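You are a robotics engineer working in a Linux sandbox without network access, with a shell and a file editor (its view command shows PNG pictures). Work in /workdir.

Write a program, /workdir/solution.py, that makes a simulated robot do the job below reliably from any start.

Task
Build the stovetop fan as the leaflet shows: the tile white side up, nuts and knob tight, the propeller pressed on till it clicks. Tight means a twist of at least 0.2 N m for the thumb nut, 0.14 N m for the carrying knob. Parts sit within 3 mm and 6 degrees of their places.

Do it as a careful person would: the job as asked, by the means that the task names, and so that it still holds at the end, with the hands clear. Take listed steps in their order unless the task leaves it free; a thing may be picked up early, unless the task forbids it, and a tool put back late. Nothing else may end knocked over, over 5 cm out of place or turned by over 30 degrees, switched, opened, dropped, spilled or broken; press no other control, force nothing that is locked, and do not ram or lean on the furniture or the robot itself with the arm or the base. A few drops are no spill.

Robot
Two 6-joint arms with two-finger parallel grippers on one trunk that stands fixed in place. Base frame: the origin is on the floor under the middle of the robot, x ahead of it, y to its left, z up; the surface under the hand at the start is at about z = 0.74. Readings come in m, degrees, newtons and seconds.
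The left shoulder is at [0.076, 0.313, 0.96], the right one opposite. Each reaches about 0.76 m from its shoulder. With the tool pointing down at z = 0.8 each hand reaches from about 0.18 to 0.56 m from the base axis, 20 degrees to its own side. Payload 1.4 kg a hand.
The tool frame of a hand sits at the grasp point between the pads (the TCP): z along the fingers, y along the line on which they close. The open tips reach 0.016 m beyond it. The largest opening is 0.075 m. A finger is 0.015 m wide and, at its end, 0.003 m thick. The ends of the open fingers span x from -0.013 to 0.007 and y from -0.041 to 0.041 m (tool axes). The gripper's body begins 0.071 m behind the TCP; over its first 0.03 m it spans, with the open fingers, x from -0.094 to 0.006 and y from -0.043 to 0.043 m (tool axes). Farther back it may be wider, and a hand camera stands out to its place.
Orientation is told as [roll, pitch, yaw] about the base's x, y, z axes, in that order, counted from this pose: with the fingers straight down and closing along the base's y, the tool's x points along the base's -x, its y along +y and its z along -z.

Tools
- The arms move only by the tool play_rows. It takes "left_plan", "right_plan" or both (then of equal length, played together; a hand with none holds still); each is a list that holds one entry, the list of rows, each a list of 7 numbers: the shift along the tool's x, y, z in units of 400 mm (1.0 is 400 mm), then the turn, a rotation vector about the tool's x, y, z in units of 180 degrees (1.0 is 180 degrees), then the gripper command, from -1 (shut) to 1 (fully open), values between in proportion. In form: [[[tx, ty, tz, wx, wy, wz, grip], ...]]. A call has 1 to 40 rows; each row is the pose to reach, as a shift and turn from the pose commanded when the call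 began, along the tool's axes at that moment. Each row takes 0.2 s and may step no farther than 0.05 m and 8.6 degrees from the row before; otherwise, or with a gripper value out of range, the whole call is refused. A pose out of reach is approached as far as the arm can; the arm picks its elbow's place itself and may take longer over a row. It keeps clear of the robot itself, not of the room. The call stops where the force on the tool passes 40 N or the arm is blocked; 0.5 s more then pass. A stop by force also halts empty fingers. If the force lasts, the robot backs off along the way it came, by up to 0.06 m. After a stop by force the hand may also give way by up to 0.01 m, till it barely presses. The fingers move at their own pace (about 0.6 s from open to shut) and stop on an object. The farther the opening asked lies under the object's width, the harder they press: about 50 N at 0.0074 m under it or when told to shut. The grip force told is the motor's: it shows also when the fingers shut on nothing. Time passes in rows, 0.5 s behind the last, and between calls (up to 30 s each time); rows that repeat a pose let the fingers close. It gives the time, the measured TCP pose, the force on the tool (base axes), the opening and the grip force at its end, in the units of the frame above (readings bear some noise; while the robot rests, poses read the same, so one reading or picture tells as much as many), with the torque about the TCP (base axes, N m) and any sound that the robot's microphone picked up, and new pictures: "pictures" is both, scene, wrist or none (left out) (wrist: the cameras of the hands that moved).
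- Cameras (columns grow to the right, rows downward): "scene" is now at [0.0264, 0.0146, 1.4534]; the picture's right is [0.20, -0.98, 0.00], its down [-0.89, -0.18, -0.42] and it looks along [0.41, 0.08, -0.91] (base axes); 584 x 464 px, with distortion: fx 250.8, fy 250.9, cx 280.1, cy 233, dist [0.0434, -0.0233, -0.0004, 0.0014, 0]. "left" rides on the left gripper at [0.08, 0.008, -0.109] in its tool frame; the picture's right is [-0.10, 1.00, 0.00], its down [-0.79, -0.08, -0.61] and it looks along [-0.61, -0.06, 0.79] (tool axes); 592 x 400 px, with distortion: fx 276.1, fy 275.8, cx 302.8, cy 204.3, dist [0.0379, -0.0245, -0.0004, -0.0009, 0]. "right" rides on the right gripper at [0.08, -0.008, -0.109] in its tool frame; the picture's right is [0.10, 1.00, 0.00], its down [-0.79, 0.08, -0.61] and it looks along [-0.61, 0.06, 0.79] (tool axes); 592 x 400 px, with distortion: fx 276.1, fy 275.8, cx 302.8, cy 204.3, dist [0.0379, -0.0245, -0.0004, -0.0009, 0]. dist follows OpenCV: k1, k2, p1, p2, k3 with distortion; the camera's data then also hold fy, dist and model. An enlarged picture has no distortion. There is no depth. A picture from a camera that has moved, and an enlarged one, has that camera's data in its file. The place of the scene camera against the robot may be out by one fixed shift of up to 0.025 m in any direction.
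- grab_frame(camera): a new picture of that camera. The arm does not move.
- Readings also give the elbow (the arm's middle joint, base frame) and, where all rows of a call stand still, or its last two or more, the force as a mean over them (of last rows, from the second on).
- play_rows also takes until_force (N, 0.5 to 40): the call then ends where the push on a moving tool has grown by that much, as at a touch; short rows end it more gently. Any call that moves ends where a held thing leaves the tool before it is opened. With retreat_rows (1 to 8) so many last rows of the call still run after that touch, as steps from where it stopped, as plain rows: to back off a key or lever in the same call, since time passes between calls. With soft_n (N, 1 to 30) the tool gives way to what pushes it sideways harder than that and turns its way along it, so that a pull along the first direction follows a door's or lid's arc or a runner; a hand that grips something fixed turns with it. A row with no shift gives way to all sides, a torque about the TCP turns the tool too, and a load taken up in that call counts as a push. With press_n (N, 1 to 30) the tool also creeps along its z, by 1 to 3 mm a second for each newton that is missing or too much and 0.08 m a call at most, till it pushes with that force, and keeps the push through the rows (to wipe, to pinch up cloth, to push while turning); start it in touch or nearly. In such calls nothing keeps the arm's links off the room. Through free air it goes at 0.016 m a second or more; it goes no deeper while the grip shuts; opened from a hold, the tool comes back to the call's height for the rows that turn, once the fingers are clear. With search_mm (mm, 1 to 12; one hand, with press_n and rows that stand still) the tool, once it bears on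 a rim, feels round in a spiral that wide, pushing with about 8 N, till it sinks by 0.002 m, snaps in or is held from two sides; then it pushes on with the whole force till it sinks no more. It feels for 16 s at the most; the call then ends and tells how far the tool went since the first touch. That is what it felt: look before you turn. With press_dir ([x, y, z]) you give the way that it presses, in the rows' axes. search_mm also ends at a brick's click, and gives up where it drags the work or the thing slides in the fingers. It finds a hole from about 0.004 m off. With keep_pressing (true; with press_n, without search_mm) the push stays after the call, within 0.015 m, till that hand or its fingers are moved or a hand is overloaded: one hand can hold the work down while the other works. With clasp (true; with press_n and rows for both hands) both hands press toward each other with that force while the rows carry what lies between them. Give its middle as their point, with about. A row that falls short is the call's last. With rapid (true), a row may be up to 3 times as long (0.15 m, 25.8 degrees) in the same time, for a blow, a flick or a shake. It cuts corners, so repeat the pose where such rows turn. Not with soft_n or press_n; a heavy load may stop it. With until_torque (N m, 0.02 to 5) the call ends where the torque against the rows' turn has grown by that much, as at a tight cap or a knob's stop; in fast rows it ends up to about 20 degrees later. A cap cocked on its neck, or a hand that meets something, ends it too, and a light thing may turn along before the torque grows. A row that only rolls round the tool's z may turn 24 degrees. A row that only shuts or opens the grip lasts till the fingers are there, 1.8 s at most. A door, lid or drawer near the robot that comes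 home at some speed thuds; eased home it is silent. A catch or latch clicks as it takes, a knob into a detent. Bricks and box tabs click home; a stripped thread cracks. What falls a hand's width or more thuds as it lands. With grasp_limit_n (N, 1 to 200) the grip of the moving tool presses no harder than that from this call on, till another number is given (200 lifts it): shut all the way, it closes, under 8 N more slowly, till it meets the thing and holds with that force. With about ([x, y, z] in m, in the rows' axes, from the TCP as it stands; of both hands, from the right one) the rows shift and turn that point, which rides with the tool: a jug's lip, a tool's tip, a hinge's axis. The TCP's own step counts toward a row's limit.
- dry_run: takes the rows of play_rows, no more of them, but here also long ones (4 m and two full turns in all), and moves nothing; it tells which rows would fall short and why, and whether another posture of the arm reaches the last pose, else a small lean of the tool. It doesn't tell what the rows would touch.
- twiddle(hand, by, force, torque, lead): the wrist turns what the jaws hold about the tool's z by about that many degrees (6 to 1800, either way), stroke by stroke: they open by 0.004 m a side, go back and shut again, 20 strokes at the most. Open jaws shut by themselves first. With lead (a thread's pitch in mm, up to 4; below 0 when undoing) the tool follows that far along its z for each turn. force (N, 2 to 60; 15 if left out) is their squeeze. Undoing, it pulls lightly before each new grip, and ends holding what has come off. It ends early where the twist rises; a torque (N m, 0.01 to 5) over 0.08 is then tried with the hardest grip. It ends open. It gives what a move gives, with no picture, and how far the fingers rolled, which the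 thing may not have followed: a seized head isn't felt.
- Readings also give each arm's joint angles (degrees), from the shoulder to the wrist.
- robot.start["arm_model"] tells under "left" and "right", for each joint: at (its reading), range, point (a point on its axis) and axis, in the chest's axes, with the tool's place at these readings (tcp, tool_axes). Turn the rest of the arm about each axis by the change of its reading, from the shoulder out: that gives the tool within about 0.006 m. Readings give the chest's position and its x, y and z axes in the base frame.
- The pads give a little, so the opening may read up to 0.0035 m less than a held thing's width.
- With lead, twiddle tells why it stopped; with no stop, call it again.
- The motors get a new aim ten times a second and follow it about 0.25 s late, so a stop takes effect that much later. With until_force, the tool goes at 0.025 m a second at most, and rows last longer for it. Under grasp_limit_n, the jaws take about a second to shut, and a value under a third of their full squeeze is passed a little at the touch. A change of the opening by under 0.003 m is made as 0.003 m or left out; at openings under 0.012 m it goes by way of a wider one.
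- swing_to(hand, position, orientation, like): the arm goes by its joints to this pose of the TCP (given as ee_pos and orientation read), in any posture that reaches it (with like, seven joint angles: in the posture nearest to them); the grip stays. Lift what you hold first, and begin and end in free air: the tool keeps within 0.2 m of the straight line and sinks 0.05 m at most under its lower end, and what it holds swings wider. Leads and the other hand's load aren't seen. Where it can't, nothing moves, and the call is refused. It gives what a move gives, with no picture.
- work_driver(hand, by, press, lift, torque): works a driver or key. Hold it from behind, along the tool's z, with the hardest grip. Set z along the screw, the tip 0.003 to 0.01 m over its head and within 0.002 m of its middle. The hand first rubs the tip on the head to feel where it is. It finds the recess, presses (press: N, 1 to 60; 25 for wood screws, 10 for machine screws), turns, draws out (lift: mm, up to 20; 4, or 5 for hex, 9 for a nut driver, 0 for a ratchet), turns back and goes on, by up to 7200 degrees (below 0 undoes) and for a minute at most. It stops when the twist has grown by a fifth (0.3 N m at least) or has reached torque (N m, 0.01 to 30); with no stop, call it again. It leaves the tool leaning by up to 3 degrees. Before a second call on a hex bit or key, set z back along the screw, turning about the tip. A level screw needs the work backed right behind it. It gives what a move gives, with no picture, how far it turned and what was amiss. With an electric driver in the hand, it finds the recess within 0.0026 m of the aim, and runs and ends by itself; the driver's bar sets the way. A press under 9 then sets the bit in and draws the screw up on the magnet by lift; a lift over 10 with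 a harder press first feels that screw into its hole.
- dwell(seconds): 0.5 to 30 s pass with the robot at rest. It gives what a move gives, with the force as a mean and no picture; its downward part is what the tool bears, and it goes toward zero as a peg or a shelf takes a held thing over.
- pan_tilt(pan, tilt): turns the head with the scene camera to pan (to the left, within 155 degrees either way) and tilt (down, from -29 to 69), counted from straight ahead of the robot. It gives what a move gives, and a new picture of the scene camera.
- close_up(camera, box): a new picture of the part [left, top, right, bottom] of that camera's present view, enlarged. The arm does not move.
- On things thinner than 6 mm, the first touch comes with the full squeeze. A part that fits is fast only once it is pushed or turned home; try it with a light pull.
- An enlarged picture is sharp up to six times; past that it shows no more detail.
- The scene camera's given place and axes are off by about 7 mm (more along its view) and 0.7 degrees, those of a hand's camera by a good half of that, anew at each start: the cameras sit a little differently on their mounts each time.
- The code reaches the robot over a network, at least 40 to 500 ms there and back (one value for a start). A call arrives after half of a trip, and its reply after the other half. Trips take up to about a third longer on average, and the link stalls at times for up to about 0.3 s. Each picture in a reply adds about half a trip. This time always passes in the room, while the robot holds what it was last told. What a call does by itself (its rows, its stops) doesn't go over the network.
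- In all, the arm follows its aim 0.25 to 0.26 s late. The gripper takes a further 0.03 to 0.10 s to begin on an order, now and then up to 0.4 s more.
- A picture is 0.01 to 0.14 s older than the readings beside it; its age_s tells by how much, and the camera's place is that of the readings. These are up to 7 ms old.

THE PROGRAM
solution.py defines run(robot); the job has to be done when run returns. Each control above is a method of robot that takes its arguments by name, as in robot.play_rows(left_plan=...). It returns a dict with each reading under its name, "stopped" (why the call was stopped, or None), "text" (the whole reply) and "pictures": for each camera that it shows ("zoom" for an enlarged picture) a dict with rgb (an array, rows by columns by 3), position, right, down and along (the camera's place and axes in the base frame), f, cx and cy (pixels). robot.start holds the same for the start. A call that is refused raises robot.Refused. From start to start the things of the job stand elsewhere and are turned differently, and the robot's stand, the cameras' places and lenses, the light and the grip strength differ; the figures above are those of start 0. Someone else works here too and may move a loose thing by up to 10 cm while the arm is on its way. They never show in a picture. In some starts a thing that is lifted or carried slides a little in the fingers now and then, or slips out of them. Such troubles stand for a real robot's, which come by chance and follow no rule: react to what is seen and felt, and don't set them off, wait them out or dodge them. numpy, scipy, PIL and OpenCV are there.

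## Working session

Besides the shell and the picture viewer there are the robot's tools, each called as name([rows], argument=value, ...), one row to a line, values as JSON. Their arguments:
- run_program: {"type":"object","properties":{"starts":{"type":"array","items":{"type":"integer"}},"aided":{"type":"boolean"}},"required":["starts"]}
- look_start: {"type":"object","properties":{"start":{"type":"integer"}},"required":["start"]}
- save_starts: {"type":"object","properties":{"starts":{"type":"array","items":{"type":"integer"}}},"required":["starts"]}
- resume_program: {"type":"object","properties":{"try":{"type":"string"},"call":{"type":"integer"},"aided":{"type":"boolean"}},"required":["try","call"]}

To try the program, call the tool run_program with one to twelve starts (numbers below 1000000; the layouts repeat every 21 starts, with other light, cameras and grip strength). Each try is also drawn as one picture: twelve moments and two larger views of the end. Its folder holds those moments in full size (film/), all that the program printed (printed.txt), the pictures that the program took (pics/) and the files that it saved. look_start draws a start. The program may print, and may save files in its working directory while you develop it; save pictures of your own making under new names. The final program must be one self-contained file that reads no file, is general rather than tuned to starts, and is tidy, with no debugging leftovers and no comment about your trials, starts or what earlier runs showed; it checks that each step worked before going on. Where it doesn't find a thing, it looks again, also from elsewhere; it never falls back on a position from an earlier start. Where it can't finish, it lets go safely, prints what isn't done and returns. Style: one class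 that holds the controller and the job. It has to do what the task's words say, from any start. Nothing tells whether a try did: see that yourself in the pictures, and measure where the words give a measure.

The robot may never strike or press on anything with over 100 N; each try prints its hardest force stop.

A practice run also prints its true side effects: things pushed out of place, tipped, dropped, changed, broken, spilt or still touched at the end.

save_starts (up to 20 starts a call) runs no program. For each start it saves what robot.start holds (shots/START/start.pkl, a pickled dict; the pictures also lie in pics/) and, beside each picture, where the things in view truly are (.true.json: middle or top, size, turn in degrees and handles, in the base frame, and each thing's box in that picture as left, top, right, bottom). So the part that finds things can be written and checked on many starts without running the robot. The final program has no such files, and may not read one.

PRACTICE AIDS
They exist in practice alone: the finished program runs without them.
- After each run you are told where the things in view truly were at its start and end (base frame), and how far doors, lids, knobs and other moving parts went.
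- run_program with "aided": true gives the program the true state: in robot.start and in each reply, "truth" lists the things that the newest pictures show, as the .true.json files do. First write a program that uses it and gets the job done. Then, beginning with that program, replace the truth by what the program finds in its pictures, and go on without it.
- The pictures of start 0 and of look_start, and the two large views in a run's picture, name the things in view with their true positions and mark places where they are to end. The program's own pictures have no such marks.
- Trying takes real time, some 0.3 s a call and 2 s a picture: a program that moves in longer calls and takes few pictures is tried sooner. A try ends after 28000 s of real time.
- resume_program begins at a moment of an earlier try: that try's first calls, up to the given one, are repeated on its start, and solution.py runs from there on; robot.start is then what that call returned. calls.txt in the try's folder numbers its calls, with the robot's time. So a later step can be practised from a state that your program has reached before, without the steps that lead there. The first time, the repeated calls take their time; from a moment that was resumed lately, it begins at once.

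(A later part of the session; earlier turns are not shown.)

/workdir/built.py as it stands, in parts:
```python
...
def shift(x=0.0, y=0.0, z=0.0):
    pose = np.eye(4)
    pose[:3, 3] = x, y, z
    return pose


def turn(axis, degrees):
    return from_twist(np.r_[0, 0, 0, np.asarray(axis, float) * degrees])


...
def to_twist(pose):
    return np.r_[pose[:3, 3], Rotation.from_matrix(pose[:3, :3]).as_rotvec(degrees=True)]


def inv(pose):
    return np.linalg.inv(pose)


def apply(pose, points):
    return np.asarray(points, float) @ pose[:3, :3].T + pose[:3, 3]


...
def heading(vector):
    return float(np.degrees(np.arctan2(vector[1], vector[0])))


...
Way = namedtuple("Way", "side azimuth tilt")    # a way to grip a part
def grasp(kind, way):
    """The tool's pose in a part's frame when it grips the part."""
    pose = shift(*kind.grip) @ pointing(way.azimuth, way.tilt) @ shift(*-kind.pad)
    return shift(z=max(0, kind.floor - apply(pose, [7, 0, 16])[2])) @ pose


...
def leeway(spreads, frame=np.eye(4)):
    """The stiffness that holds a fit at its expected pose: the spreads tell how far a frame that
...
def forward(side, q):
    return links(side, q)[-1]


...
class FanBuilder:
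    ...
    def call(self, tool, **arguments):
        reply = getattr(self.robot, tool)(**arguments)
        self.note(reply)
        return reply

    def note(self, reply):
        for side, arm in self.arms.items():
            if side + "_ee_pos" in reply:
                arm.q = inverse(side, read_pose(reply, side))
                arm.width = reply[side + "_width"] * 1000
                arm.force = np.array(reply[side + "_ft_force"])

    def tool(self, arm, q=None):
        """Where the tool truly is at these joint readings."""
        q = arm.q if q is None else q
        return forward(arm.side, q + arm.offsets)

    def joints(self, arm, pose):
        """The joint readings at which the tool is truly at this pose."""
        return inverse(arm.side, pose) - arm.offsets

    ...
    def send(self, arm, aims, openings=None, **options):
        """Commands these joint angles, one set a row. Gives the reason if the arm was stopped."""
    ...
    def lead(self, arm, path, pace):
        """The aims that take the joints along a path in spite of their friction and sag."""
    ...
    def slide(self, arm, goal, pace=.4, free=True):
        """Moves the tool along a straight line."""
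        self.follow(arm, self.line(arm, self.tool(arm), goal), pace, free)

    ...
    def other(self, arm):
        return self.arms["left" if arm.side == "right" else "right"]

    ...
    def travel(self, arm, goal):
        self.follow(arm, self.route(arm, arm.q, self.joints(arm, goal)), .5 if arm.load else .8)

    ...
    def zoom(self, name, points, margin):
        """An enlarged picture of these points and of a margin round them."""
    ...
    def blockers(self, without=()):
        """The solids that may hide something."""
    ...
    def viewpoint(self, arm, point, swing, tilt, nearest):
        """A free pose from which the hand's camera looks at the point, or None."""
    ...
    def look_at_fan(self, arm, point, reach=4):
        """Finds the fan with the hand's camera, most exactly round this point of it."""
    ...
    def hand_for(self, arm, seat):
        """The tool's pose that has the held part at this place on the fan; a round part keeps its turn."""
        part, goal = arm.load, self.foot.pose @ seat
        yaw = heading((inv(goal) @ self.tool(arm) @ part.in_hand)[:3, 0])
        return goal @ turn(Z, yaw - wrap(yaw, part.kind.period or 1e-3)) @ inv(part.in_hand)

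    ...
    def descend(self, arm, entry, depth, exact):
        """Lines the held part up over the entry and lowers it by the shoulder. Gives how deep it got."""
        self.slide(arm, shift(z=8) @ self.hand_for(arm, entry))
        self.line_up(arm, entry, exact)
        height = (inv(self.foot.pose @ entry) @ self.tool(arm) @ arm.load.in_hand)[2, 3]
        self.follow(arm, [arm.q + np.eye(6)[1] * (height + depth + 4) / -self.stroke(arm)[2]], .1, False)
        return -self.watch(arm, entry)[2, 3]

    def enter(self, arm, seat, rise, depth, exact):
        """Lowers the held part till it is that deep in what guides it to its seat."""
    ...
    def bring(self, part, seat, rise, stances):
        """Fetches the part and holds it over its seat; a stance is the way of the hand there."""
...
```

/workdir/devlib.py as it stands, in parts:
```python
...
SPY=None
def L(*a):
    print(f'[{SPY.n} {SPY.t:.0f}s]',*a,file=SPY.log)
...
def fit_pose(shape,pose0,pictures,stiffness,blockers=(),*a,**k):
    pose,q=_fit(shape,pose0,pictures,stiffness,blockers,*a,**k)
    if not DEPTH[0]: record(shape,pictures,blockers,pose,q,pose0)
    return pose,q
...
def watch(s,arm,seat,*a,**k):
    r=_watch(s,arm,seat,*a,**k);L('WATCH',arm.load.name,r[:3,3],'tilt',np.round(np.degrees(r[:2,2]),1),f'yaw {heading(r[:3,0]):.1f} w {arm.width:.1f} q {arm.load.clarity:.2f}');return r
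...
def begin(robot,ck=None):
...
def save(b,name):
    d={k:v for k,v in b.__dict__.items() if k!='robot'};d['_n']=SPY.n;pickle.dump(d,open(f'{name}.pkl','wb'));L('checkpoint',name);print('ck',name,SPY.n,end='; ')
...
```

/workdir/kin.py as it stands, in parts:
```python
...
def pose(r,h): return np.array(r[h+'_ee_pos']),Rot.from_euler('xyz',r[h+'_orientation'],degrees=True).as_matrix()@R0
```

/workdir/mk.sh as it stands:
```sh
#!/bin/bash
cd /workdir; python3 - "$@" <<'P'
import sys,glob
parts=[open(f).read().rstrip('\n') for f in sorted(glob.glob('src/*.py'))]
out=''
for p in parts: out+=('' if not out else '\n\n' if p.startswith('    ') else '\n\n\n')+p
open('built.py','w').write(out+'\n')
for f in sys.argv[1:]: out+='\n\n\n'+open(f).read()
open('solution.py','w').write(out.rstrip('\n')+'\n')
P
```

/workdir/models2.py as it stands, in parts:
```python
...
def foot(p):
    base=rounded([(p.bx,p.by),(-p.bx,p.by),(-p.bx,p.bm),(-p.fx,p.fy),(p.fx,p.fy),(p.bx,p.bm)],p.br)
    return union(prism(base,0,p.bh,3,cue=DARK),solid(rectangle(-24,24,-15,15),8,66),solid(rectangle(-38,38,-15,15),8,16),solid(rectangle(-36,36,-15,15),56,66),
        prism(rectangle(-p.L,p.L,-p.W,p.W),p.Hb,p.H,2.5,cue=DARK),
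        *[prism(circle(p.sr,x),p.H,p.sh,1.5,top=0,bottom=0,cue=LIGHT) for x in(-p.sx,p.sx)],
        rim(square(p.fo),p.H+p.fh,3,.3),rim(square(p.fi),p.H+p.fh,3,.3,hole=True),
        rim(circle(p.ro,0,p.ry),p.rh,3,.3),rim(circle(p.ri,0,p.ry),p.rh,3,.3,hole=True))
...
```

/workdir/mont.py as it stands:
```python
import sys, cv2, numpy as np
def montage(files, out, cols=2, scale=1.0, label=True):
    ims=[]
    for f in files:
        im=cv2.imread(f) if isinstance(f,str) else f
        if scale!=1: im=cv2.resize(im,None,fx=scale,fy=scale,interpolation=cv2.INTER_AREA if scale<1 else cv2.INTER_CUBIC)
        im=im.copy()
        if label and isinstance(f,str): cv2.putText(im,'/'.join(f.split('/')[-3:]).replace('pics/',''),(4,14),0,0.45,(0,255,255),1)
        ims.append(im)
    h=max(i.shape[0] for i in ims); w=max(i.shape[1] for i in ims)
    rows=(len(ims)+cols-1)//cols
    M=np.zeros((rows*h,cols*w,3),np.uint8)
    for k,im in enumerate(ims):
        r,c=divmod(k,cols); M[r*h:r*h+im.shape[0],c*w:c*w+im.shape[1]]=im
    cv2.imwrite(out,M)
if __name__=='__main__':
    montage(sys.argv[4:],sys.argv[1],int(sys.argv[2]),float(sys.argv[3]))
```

View /workdir/tmp/m.png

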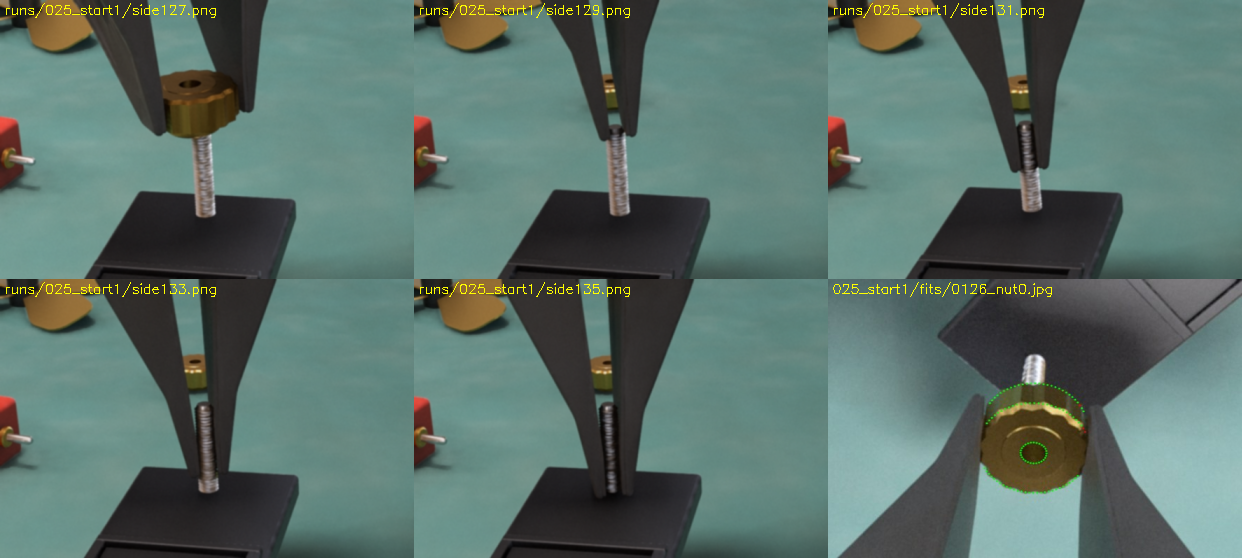

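```bash
cd /workdir && cat >> devlib.py <<'E'
def stereo(b,arms,t,guess,tag=''):
    pics=[];keep=b.foot.pose
    for a in arms:
        b.foot.pose=keep
        p=b.look_at_fan(a,guess[:3,3],15 if not hasattr(a,'seen') else 4);a.seen=1
        pics.append(dict(p,pose=keep@inv(b.foot.pose)@p['pose']))
    b.foot.pose=keep
    P,q=fit_pose(t.shape,keep@guess,pics,leeway([5,5,5,5,5,5]),b.blockers([t]),3)
    R=inv(keep)@P;L('STEREO',tag,R[:3,3],'tilt',np.round(np.degrees(R[:2,2]),1),f'yaw {heading(R[:3,0]):.1f} q {q:.2f}');return R
def snap(b,o,pt,r=22):
    pic=b.zoom(o.side,apply(b.foot.pose,[pt]),r);cv2.imwrite(f'side{SPY.n:04d}.png',(255*(pic['image'][::-1,::-1,::-1].clip(0,255)/255)**.7).astype(np.uint8))
E
cat > dev_c.py <<'E'
@guarded
def run(robot):
    b=begin(robot,'014_start1/site.pkl')
    n=[p for p in b.parts if p.name=='nut'][0]
    seat=shift(-60,0,89.5)
    a=b.bring(n,seat,13,[('right',180+60,0)]);o=b.other(a)
    p=next(p for ti in (55,50,45,40,30,20,10) for sw in (0,15,-15,30,45) for p in [b.viewpoint(o,apply(b.foot.pose,(-60,0,100)),sw,ti,220)] if p is not None);L(p);b.travel(o,p)
    save(b,'over')
    entry=seat@shift(z=13)
    def look(tag):
        r=b.watch(a,entry);stereo(b,[a,o],n,entry@r,tag);snap(b,o,(-60,0,106));L('q',a.q,a.force)
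    look('over')
    d=b.descend(a,entry@shift(z=2),4,.25);look('down')
    for dx,dy in ((0,0),(3,0),(-3,0),(0,3),(0,-3),(0,0)):
        b.slide(a,b.hand_for(a,shift(dx,dy,-5)@entry),.1,False);look(f'{dx},{dy}')
    for k in range(8):
        b.slide(a,b.foot.pose@shift(0,0,-5)@entry@turn(Z,heading((inv(b.foot.pose)@b.tool(a)@n.in_hand)[:3,0])-15)@inv(n.in_hand),.3,False);look(f'turn{k}')
    b.slide(a,shift(z=5)@b.tool(a),.3,False);look('lift')
E
./mk.sh devlib.py dev_c.py
```

```text
(no output)
```

resume_program(try="014_start1", call=91)

```text
start 1: the program ran to its end; ended at 329 s after 170 calls; force stops 0; side effects: fan nut0 is still touched; picture: runs/026_start1/film.png
truly, at the start (base frame, m): fan foot middle [0.314, -0.025, 0.791], turned -60.0 degrees; round thermometer middle [0.57, -0.135, 0.747], turned -151.0 degrees; thermo tile middle [0.479, 0.093, 0.745], turned -38.0 degrees; finned block middle [0.587, 0.217, 0.79], turned -105.0 degrees; fan motor middle [0.453, -0.207, 0.755], turned -101.0 degrees; insulating spacer middle [0.545, 0.029, 0.745], turned 3.0 degrees; insulating spacer middle [0.477, 0.157, 0.745], turned 69.0 degrees; thumb nut middle [0.508, -0.279, 0.747], turned -176.0 degrees; thumb nut middle [0.381, -0.318, 0.747], turned 40.0 degrees; carrying knob middle [0.672, -0.027, 0.754], turned -23.0 degrees; propeller middle [0.539, -0.455, 0.755], turned 47.0 degrees
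truly, at the end (base frame, m): fan foot middle [0.284, 0.014, 0.791], turned -90.0 degrees; round thermometer middle [0.57, -0.135, 0.747], turned -151.0 degrees; thermo tile middle [0.479, 0.093, 0.745], turned -38.0 degrees; finned block middle [0.587, 0.217, 0.79], turned -105.0 degrees; fan motor middle [0.453, -0.207, 0.755], turned -101.0 degrees; insulating spacer middle [0.545, 0.029, 0.745], turned 3.0 degrees; thumb nut middle [0.302, 0.074, 0.844], turned -157.0 degrees; carrying knob middle [0.672, -0.027, 0.754], turned -23.0 degrees; propeller middle [0.539, -0.455, 0.755], turned 47.0 degrees
ck over 115;
```

```bash
cd /workdir; ./lg 026 400 | grep -v WATCH; python3 mont.py tmp/m.png 4 .5 runs/026*/side*.png
```

```text
[114 205s] [[ -0.67   0.71   0.24 148.49]
 [  0.66   0.71  -0.24 230.3 ]
 [ -0.34   0.    -0.94 984.15]
 [  0.     0.     0.     1.  ]]
[115 213s] checkpoint over
[121 213s] STEREO over [-59.89  -8.61 119.28] tilt [-1.8  0.2] yaw -132.7 q 0.73
[122 213s] q [ 64.01  38.28  73.66  65.38  89.54 -80.06] [ 0.2  0.3 -0.2]
[140 229s] STEREO down [-60.41   0.14  96.58] tilt [ 0.7 -0. ] yaw -130.4 q 0.72
[141 229s] q [ 63.2   40.04  75.98  61.42  89.08 -83.06] [-0.5 -0.7  0.9]
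[148 236s] STEREO 0,0 [-60.38   0.    96.61] tilt [0.7 0.2] yaw -132.0 q 0.74
[149 236s] q [ 63.26  39.33  77.16  60.25  89.14 -82.99] [2.2 5.1 2.1]
[156 242s] STEREO 3,0 [-60.44   0.16  96.63] tilt [ 1.  -0.2] yaw -130.7 q 0.74
[157 242s] q [ 63.14  38.28  79.    58.58  89.15 -83.2 ] [0.5 1.4 0.2]
[164 248s] STEREO -3,0 [-60.4  -0.   96.6] tilt [0.8 0.5] yaw -131.7 q 0.74
[165 248s] q [ 63.29  38.49  78.71  58.84  89.14 -83.  ] [-1.3 -1.8 -2.3]
[172 253s] STEREO 0,3 [-60.38   0.15  96.62] tilt [0.7 0. ] yaw -130.9 q 0.73
[173 253s] q [ 63.06  38.52  78.61  58.88  89.07 -83.08] [-0.6  1.  -0.3]
[180 259s] STEREO 0,-3 [-60.52   0.1   96.6 ] tilt [1.2 0.1] yaw -134.8 q 0.76
[181 259s] q [ 63.34  37.99  79.33  58.32  89.13 -82.95] [ 1.8  2.6 -0.4]
[188 264s] STEREO 0,0 [-60.47   0.11  96.59] tilt [1.  0.1] yaw -131.1 q 0.74
[189 264s] q [ 63.36  37.98  79.38  58.3   89.14 -82.97] [ 0.4  0.  -0.1]
[196 271s] STEREO turn0 [-59.96   0.27  96.92] tilt [-0.8 -0.7] yaw -149.8 q 0.69
[197 271s] q [ 63.23  40.17  75.75  59.63  89.13 -68.82] [-0.7 -1.6 -1.8]
[204 278s] STEREO turn1 [-60.03   0.44  96.73] tilt [-0.3 -1.1] yaw -164.8 q 0.65
[205 278s] q [ 62.82  42.65  71.5   61.33  89.26 -54.5 ] [2.3 2.9 0.7]
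[212 285s] STEREO turn2 [-60.19  -0.08  96.41] tilt [1.  0.2] yaw -179.0 q 0.75
[213 285s] q [ 62.25  44.97  67.54  63.08  89.63 -40.47] [-0.5  0.3 -1.4]
[220 293s] STEREO turn3 [-61.36   0.24  94.59] tilt [ 1.4 -1.7] yaw 170.7 q 0.66
[221 293s] q [ 61.45  46.94  64.15  64.53  89.88 -26.91] [-0.4 -0.5 -1.4]
[228 300s] STEREO turn4 [-60.3    0.31  96.17] tilt [ 1.2 -0.4] yaw 153.7 q 0.77
[229 300s] q [ 60.53  48.66  61.16  66.03  90.1  -13.44] [-0.5 -2.6 -2.1]
[236 306s] STEREO turn5 [-58.63  -0.57  98.78] tilt [-0.5 -1. ] yaw 143.0 q 0.64
[237 306s] q [59.37 50.14 58.55 67.75 90.14 -0.09] [ 0.3 -2.8 -2.2]
[244 313s] STEREO turn6 [-60.55  -0.66  96.6 ] tilt [ 0.9 -1.1] yaw 123.0 q 0.68
[245 313s] q [57.92 50.46 58.05 68.15 89.95 12.92] [-0.8 -0.2 -1.7]
[252 320s] STEREO turn7 [-59.2   -2.07  98.73] tilt [-0.2  0.4] yaw 111.5 q 0.60
[253 320s] q [56.4  50.89 57.44 68.48 89.68 25.75] [1.  1.7 0.8]
[260 325s] STEREO lift [-59.37  -2.1   98.36] tilt [-0.1 -0.9] yaw 113.2 q 0.60
[261 325s] q [56.48 50.88 57.3  68.74 89.79 25.77] [-0.9 -1.1 -3.8]
```

View /workdir/tmp/m.png

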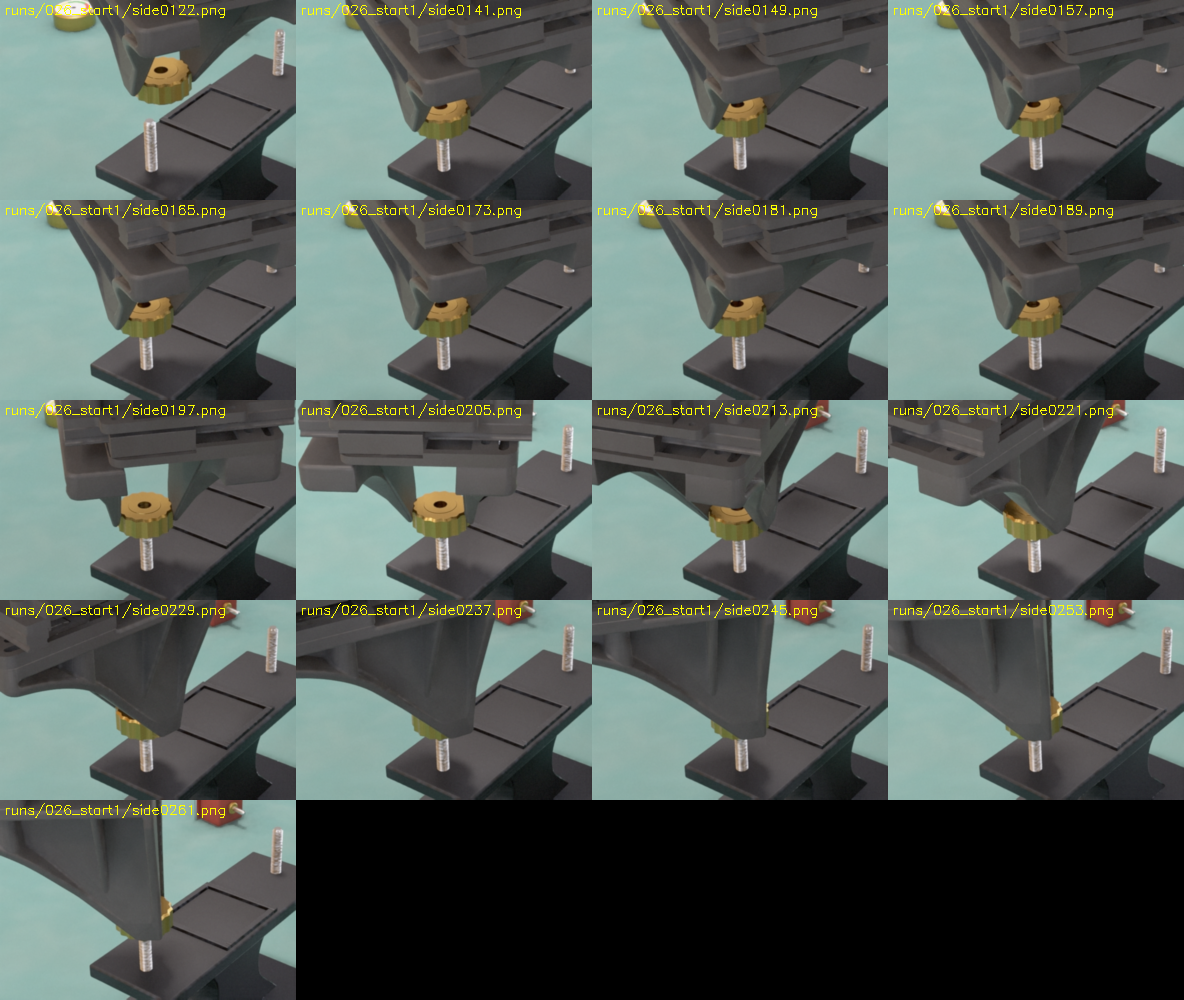

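```bash
cd /workdir
cat > dev_c.py <<'E'
@guarded
def run(robot):
    b=begin(robot,'026_start1/over.pkl');b.note(robot.start)
    n=[p for p in b.parts if p.name=='nut'][0];a=n.hand;o=b.other(a)
    seat=shift(-60,0,89.5)
    entry=seat@shift(z=13)
    def look(tag):
        stereo(b,[a,o],n,shift(-60,0,zz[0]),tag);snap(b,o,(-60,0,100));L('q',a.q,a.force)
    zz=[96]
    b.watch(a,entry,15)
    b.travel(a,b.foot.pose@entry@shift(z=15)@turn(Z,heading((inv(b.foot.pose)@b.tool(a)@n.in_hand)[:3,0])-60)@inv(n.in_hand));b.watch(a,entry,15)
    b.enter(a,seat,13,6,.35);look('down')
    for by in (30,90,360,720):
        q0=a.q;r=b.call('twiddle',hand=a.side,by=by,force=15,lead=1.0);L('dq',a.q-q0,'dT',to_twist(inv(forward(a.side,q0))@forward(a.side,a.q)),a.width,r['right_wrist_torque']);look(by)
        a.aim=a.q
E
./mk.sh devlib.py dev_c.py
```

```text
(no output)
```

resume_program(try="026_start1", call=115)

```text
start 1: the program ran to its end; ended at 354 s after 49 calls; force stops 0; side effects: fan foot is still touched; picture: runs/027_start1/film.png
truly, at the start (base frame, m): fan foot middle [0.314, -0.025, 0.791], turned -60.0 degrees; round thermometer middle [0.57, -0.135, 0.747], turned -151.0 degrees; thermo tile middle [0.479, 0.093, 0.745], turned -38.0 degrees; finned block middle [0.587, 0.217, 0.79], turned -105.0 degrees; fan motor middle [0.453, -0.207, 0.755], turned -101.0 degrees; insulating spacer middle [0.545, 0.029, 0.745], turned 3.0 degrees; insulating spacer middle [0.477, 0.157, 0.745], turned 69.0 degrees; thumb nut middle [0.508, -0.279, 0.747], turned -176.0 degrees; thumb nut middle [0.381, -0.318, 0.747], turned 40.0 degrees; carrying knob middle [0.672, -0.027, 0.754], turned -23.0 degrees; propeller middle [0.539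, -0.455, 0.755], turned 47.0 degrees
truly, at the end (base frame, m): fan foot middle [0.289, 0.013, 0.791], turned -91.0 degrees; round thermometer middle [0.57, -0.135, 0.747], turned -151.0 degrees; thermo tile middle [0.479, 0.093, 0.745], turned -38.0 degrees; finned block middle [0.587, 0.217, 0.79], turned -105.0 degrees; fan motor middle [0.453, -0.207, 0.755], turned -101.0 degrees; insulating spacer middle [0.477, 0.157, 0.745], turned 69.0 degrees; thumb nut middle [0.308, 0.072, 0.844], turned 139.0 degrees; carrying knob middle [0.672, -0.027, 0.754], turned -23.0 degrees; propeller middle [0.539, -0.455, 0.755], turned 47.0 degrees
```

```bash
cd /workdir; ./lg 027 400 ; python3 mont.py tmp/m.png 3 .6 runs/027*/side*.png
```

```text
[117 0s] WATCH nut [ 0.5  -7.75 18.09] tilt [-1.6  0.1] yaw -135.3 w 25.7 q 0.76
[120 222s] WATCH nut [-0.83 -0.79 13.56] tilt [ 0.4 -0.2] yaw 165.8 w 25.7 q 0.79
[123 225s] WATCH nut [-1.68  0.84 11.45] tilt [ 0.3 -0.6] yaw 165.8 w 25.7 q 0.81
[126 228s] WATCH nut [-2.24  1.09  9.36] tilt [ 0.5 -0.1] yaw 168.0 w 25.7 q 0.79
[129 230s] WATCH nut [-2.23  1.05  9.19] tilt [ 0.5 -0.1] yaw 168.1 w 25.7 q 0.79
[132 233s] WATCH nut [-0.54  0.31  2.47] tilt [-0.5  0.3] yaw 168.2 w 25.7 q 0.79
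[135 236s] WATCH nut [ 0.31 -0.11 -5.14] tilt [-0.2  0.6] yaw 168.1 w 25.7 q 0.76
[139 236s] STEREO down [-60.35   0.19  96.56] tilt [ 0.7 -0.8] yaw 0.4 q 0.75
[140 236s] q [ 60.68  48.88  60.9   67.29  89.37 -26.95] [-3.4 -4.4 -1.3]
[141 246s] twiddle {'hand': 'right', 'by': 30, 'force': 15, 'lead': 1.0} -> fingers rolled: 30.0 | strokes: 1
[141 246s] dq [-2.55  1.5  -2.7   0.95 -0.12 26.08] dT [-0.72 -0.5   0.22  0.09 -0.27 28.62] 41.099999999999994 [0.03, -0.01, 0.03]
[145 246s] STEREO 30 [-60.38   0.17  96.42] tilt [ 1.  -0.4] yaw 0.2 q 0.71
[146 246s] q [58.18 50.37 58.27 68.19 89.31 -0.71] [-2.6 -4.7 -0.7]
[147 258s] twiddle {'hand': 'right', 'by': 90, 'force': 15, 'lead': 1.0} -> fingers rolled: 90.0 | strokes: 2
[147 258s] dq [-5.99 -8.94 15.61 -6.52 -0.14 84.63] dT [-8.32 -2.59 -2.88  0.2  -0.09 90.62] 41.099999999999994 [0.03, -0.06, 0.06]
[151 258s] STEREO 90 [-60.62  -0.51  97.32] tilt [-1.  -0.8] yaw -0.5 q 0.74
[152 258s] q [52.17 41.35 74.03 61.62 89.16 83.96] [1.4 1.6 0.2]
[153 288s] twiddle {'hand': 'right', 'by': 360, 'force': 15, 'lead': 1.0} -> fingers rolled: 3.0 | strokes: 3 | stopped: the arm has no room for the strokes
[153 288s] dq [ 0.62 -1.68  5.8  -2.67  0.51 28.65] dT [-0.27  4.16 12.77  1.39 -0.69 28.04] 26.4 [0.02, 0.07, 0.06]
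[157 288s] STEREO 360 [-60.88  -0.37  95.35] tilt [-1.4 -0.8] yaw 3.8 q 0.46
[158 288s] q [ 52.8   39.53  80.08  58.84  89.69 113.13] [2.9 2.9 0. ]
[159 351s] twiddle {'hand': 'right', 'by': 720, 'force': 15, 'lead': 1.0} -> fingers rolled: 3.0 | strokes: 3
[159 351s] dq [-0.09  1.23  5.81 -8.98 -0.81  4.07] dT [ 1.78  3.83 31.25 -1.43  1.56  4.14] 75.0 [-0.06, 0.07, 0.0]
[163 351s] STEREO 720 [-60.22   0.1   96.65] tilt [-0.8 -0.7] yaw 4.5 q 0.74
[164 351s] q [ 52.68  40.65  86.09  49.78  88.88 117.21] [-0.3 -1.6  2.8]
```

View /workdir/tmp/m.png

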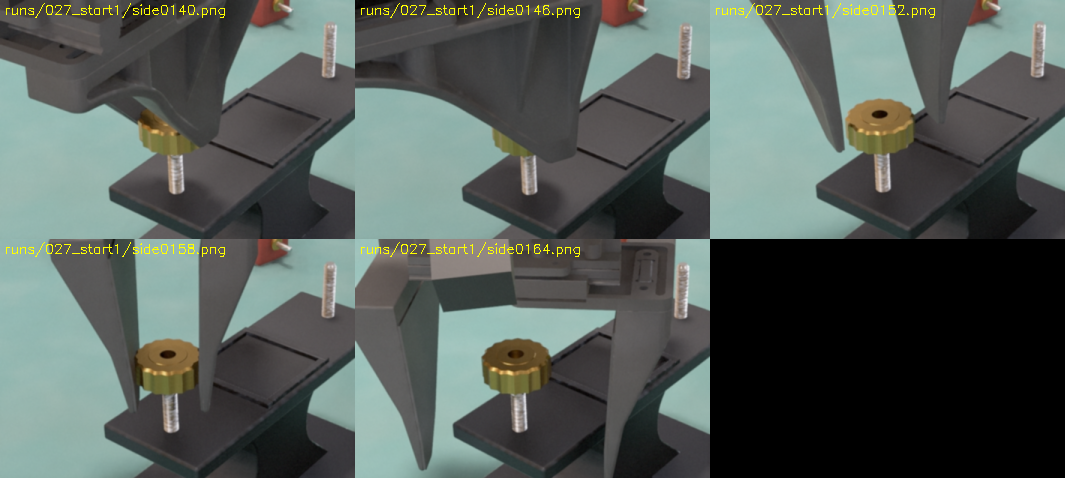

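```bash
cd /workdir
cat > dev_c.py <<'E'
@guarded
def run(robot):
    b=begin(robot,'026_start1/over.pkl');b.note(robot.start)
    n=[p for p in b.parts if p.name=='nut'][0];a=n.hand;o=b.other(a)
    seat=shift(-60,0,89.5)
    entry=seat@shift(z=13)
    zz=[96]
    def look(tag):
        zz[0]=stereo(b,[a,o],n,shift(-60,0,zz[0]),tag)[2,3];snap(b,o,(-60,0,100));L('hand',(inv(b.foot.pose)@b.tool(a))[:3,3],b.foot.pose[:3,3])
    b.watch(a,entry,15)
    b.enter(a,seat,13,6,.35);look('down')
    def hand(az,dz=0): return b.joints(a,b.foot.pose@shift(-60,0,zz[0]+dz)@grasp(n.kind,Way('',az,0)))
    for k in range(32):
        aims=b.lead(a,[hand(az,-2 if k<4 else 0) for az in np.linspace(225,135,14)[1:]],1)
        t=SPY.t;r=b.send(a,[a.aim]+aims,[24.2]*(len(aims)+1),until_torque=.25);L('turn',len(aims),round(SPY.t-t,1),r,'e',a.q-hand(135),a.force,SPY.last['right_wrist_torque'],a.width,SPY.last['right_grasp_force'])
        aims=b.lead(a,[hand(az) for az in np.linspace(135,225,14)[1:]],1)
        t=SPY.t;r=b.send(a,[a.aim]+aims,[36]*(len(aims)+1));L('back',round(SPY.t-t,1),r,'e',a.q-hand(225),(forward(a.side,a.q)-forward(a.side,hand(225)))[:3,3])
        if k%4==3: look(k)
E
./mk.sh devlib.py dev_c.py
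```

```text
(no output)
```

resume_program(try="026_start1", call=115)

```text
start 1: the program ran to its end; ended at 566 s after 91 calls; force stops 0; side effects: none; picture: runs/028_start1/film.png
truly, at the start (base frame, m): fan foot middle [0.314, -0.025, 0.791], turned -60.0 degrees; round thermometer middle [0.57, -0.135, 0.747], turned -151.0 degrees; thermo tile middle [0.479, 0.093, 0.745], turned -38.0 degrees; finned block middle [0.587, 0.217, 0.79], turned -105.0 degrees; fan motor middle [0.453, -0.207, 0.755], turned -101.0 degrees; insulating spacer middle [0.545, 0.029, 0.745], turned 3.0 degrees; insulating spacer middle [0.477, 0.157, 0.745], turned 69.0 degrees; thumb nut middle [0.508, -0.279, 0.747], turned -176.0 degrees; thumb nut middle [0.381, -0.318, 0.747], turned 40.0 degrees; carrying knob middle [0.672, -0.027, 0.754], turned -23.0 degrees; propeller middle [0.539, -0.455, 0.755], turned 47.0 degrees
truly, at the end (base frame, m): fan foot middle [0.264, 0.027, 0.791], turned -116.0 degrees; round thermometer middle [0.57, -0.135, 0.747], turned -151.0 degrees; finned block middle [0.587, 0.217, 0.79], turned -105.0 degrees; insulating spacer middle [0.477, 0.157, 0.745], turned 69.0 degrees; thumb nut middle [0.306, 0.073, 0.838], turned -54.0 degrees; carrying knob middle [0.672, -0.027, 0.754], turned -23.0 degrees; propeller middle [0.539, -0.455, 0.755], turned 47.0 degrees
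EXC Setback('the fan does not show')
```

```bash
cd /workdir; ./lg 028 200 | grep -v WATCH | head -70; python3 mont.py tmp/m.png 4 .5 runs/028*/side*.png
```

```text
[130 222s] STEREO down [-60.21  -0.12  96.57] tilt [0.  0.7] yaw -2.3 q 0.72
[131 222s] hand [-59.53   2.13 118.5 ] [296.39   2.85 743.39]
[132 234s] turn 29 11.5 None e [-0.07 -0.7   0.48 -0.03  0.22 -1.22] [3.6 4.8 2.3] [0.01, 0.05, 0.1] 26.200000000000003 14.6
[133 240s] back 6.5 None e [ 0.18  0.11 -0.25  0.04  0.31  0.49] [-0.27  0.89  0.45]
[134 248s] turn 26 7.3 None e [-0.1   0.09 -0.16 -0.19  0.22 -1.15] [ 0.4  1.1 -0.9] [0.06, 0.0, 0.05] 26.200000000000003 11.4
[135 254s] back 6.4 None e [-0.09 -0.01  0.19 -0.32  0.22  0.63] [ 0.93 -0.61 -0.65]
[136 261s] turn 26 7.2 None e [-0.03  0.13  0.04 -0.04  0.11 -1.17] [2.7 4.4 1.5] [0.1, 0.02, 0.09] 26.4 12.2
[137 268s] back 6.4 None e [-0.06  0.33 -0.37  0.09  0.15  0.85] [ 0.73 -0.01 -0.75]
[138 274s] turn 26 6.4 None e [-0.   -0.04  0.37 -0.25 -0.07 -1.04] [3.8 5.9 1. ] [-0.01, 0.1, 0.05] 26.4 11.6
[139 281s] back 6.4 None e [-0.02  0.14 -0.01 -0.09  0.15  0.8 ] [ 0.13 -0.51 -0.95]
[143 281s] STEREO 3 [-59.88   0.25  95.95] tilt [-1.2 -0.6] yaw 2.3 q 0.71
[144 281s] hand [-59.93  -0.46 114.15] [296.39   2.85 743.39]
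[145 291s] turn 26 10.5 None e [ 0.07  0.    0.31  0.08 -0.06 -0.97] [1.2 2.4 0.8] [0.07, 0.09, 0.06] 26.4 11.5
[146 297s] back 6.3 None e [ 0.08  0.27 -0.23  0.06  0.02  0.9 ] [-0.77  0.27 -1.03]
[147 304s] turn 26 6.5 None e [ 0.    0.24 -0.09  0.22 -0.15 -0.83] [1.9 3.5 0.1] [0.1, 0.08, 0.08] 26.4 11.1
[148 310s] back 6.4 None e [-0.05  0.15 -0.    0.04 -0.02  0.77] [-0.37 -0.93 -1.13]
[149 317s] turn 26 6.9 None e [ 0.08  0.16  0.05  0.34 -0.19 -0.65] [2.9 5.2 0.7] [0.02, 0.09, 0.12] 26.4 11.5
[150 324s] back 6.4 None e [-0.08  0.51 -0.81  0.44 -0.11  0.85] [ 0.33  0.67 -0.43]
[151 330s] turn 26 6.8 None e [ 0.03  0.17  0.07  0.22 -0.18 -1.01] [ 1.9  2.7 -0.3] [0.01, 0.07, 0.07] 26.4 11.2
[152 337s] back 6.5 None e [ 0.01  0.22 -0.38  0.35 -0.02  0.83] [-0.57 -0.23 -0.03]
[156 337s] STEREO 7 [-59.86   0.34  94.84] tilt [-1.1 -0.6] yaw 1.9 q 0.71
[157 337s] hand [-60.65  -0.6  114.63] [296.39   2.85 743.39]
[158 347s] turn 26 10.5 None e [ 0.09 -0.27  0.34 -0.02 -0.17 -1.05] [1.8 5.  1.6] [0.1, -0.01, 0.05] 26.4 11.6
[159 354s] back 6.2 None e [ 0.07  0.51 -0.67  0.35 -0.02  0.89] [-0.56  0.85 -0.91]
[160 360s] turn 26 6.4 None e [ 0.07  0.52 -0.59  0.62 -0.21 -0.96] [ 2.3  4.4 -0.4] [-0.01, 0.03, 0.06] 26.4 11.7
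[161 366s] back 6.2 None e [-0.15  0.32 -0.53  0.4  -0.03  0.67] [ 0.74 -0.45 -0.11]
[162 373s] turn 26 6.5 None e [ 0.1   0.16 -0.18  0.57 -0.19 -0.63] [ 1.5  2.3 -0.5] [0.07, 0.03, 0.04] 26.4 11.7
[163 379s] back 6.4 None e [-0.01  0.33 -0.61  0.38  0.03  0.91] [0.04 0.35 0.19]
[164 386s] turn 26 7.3 None e [ 0.06  0.36 -0.66  0.83 -0.31 -0.97] [3.6 6.1 0.7] [-0.03, 0.06, 0.03] 26.4 12.0
[165 393s] back 6.4 None e [ 0.08  0.42 -0.77  0.57  0.08  1.  ] [-0.56  0.45  0.19]
[169 393s] STEREO 11 [-59.84   0.25  93.91] tilt [-1.1 -0.4] yaw 2.8 q 0.71
[170 393s] hand [-61.56  -0.41 113.94] [296.39   2.85 743.39]
[171 404s] turn 26 10.9 None e [ 0.09 -0.08 -0.01  0.2  -0.28 -0.85] [3.3 4.9 1.4] [-0.06, 0.04, 0.07] 26.4 11.1
[172 410s] back 6.4 None e [-0.03  0.36 -0.59  0.24 -0.16  0.8 ] [-0.06  0.94 -0.27]
[173 417s] turn 26 6.8 None e [-0.01  0.24 -0.24  0.34 -0.25 -1.04] [ 0.4  2.7 -0.6] [-0.03, 0.07, 0.07] 26.4 11.1
[174 423s] back 6.4 None e [-0.08  0.51 -0.86  0.5  -0.12  0.65] [ 0.44  0.84 -0.17]
[175 430s] turn 26 6.8 None e [ 0.1   0.19 -0.16  0.14 -0.11 -1.14] [ 1.1  2.  -0.4] [0.07, 0.07, 0.11] 26.4 11.7
[176 436s] back 6.4 None e [ 0.01  0.02 -0.28  0.35  0.02  0.84] [-0.56 -0.46  1.03]
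[177 444s] turn 26 7.6 None e [ 0.09  0.41 -0.86  0.88 -0.29 -1.15] [0.2 1.8 0. ] [0.06, 0.05, 0.06] 26.4 15.8
[178 451s] back 6.5 None e [-0.07  0.58 -0.92  0.48 -0.14  0.36] [ 0.64  1.24 -0.47]
[182 451s] STEREO 15 [-59.75   0.24  92.87] tilt [-1.3 -0.4] yaw 1.0 q 0.66
[183 451s] hand [-61.7    0.25 112.89] [296.39   2.85 743.39]
[184 461s] turn 26 10.5 None e [ 0.14  0.36 -0.65  0.66 -0.16 -1.1 ] [0.9 2.3 0.4] [0.11, 0.02, 0.07] 26.4 12.4
[185 468s] back 6.4 None e [ 0.06  0.62 -0.86  0.38 -0.11  0.89] [-0.46  1.52 -1.03]
[186 474s] turn 26 6.9 None e [ 0.13  0.67 -0.93  0.5  -0.22 -1.01] [2.5 5.8 0.4] [0.07, 0.02, 0.04] 26.4 11.9
[187 481s] back 6.2 None e [ 0.07  0.35 -0.56  0.4  -0.02  0.89] [-0.76  0.42 -0.23]
[188 488s] turn 26 7.2 None e [-0.02  0.24 -0.37  0.24 -0.29 -0.96] [ 2.7  3.7 -0.6] [0.12, 0.01, 0.12] 26.200000000000003 16.1
[189 494s] back 6.2 None e [-0.07  0.75 -1.25  0.78 -0.06  0.85] [ 0.64  1.02 -0.23]
[190 500s] turn 26 6.2 None e [ 0.06  0.3  -0.5   0.34 -0.19 -0.88] [2.6 6.4 0.8] [0.02, 0.04, 0.06] 26.4 11.6
[191 506s] back 6.2 None e [-0.08  0.13 -0.56  0.31  0.02  0.95] [0.64 0.42 1.47]
[195 506s] STEREO 19 [-59.87   0.26  91.9 ] tilt [-1.2 -0.4] yaw -0.0 q 0.71
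[196 506s] hand [-61.02  -0.1  112.11] [296.39   2.85 743.39]
[197 518s] turn 26 11.3 None e [ 0.1   0.24 -0.59  0.79 -0.27 -0.83] [2.8 4.  0.4] [0.01, 0.1, 0.07] 26.4 16.7
[198 524s] back 6.4 None e [ 0.07  0.56 -1.09  0.46 -0.12  0.81] [-0.06  2.5   0.44]
[199 531s] turn 26 7.2 None e [ 0.08  0.68 -1.18  0.94 -0.27 -0.86] [1.9 4.1 0.8] [-0.03, 0.05, 0.09] 26.4 11.4
[200 538s] back 6.5 None e [-0.07  0.53 -0.67  0.24  0.02  0.75] [ 0.74  0.7  -1.06]
[201 544s] turn 26 6.4 None e [ 0.13  0.45 -0.51  0.4  -0.23 -0.7 ] [ 1.7  4.7 -0.7] [0.07, 0.04, 0.08] 26.4 11.5
[202 551s] back 6.4 None e [-0.    0.62 -1.29  0.82 -0.11  0.93] [0.14 1.6  0.84]
[203 559s] turn 26 8.3 None e [-0.12  0.75 -1.45  0.88  0.27 -1.66] [ 3.7  4.5 -0.3] [-0.02, 0.02, 0.2] 26.4 12.3
[204 565s] back 6.4 None e [-0.1   0.36 -0.89  0.44  0.33  0.82] [1.94 0.7  1.34]
[206 565s] Traceback (most recent call last):
<run_path>.Setback: the fan does not show
```

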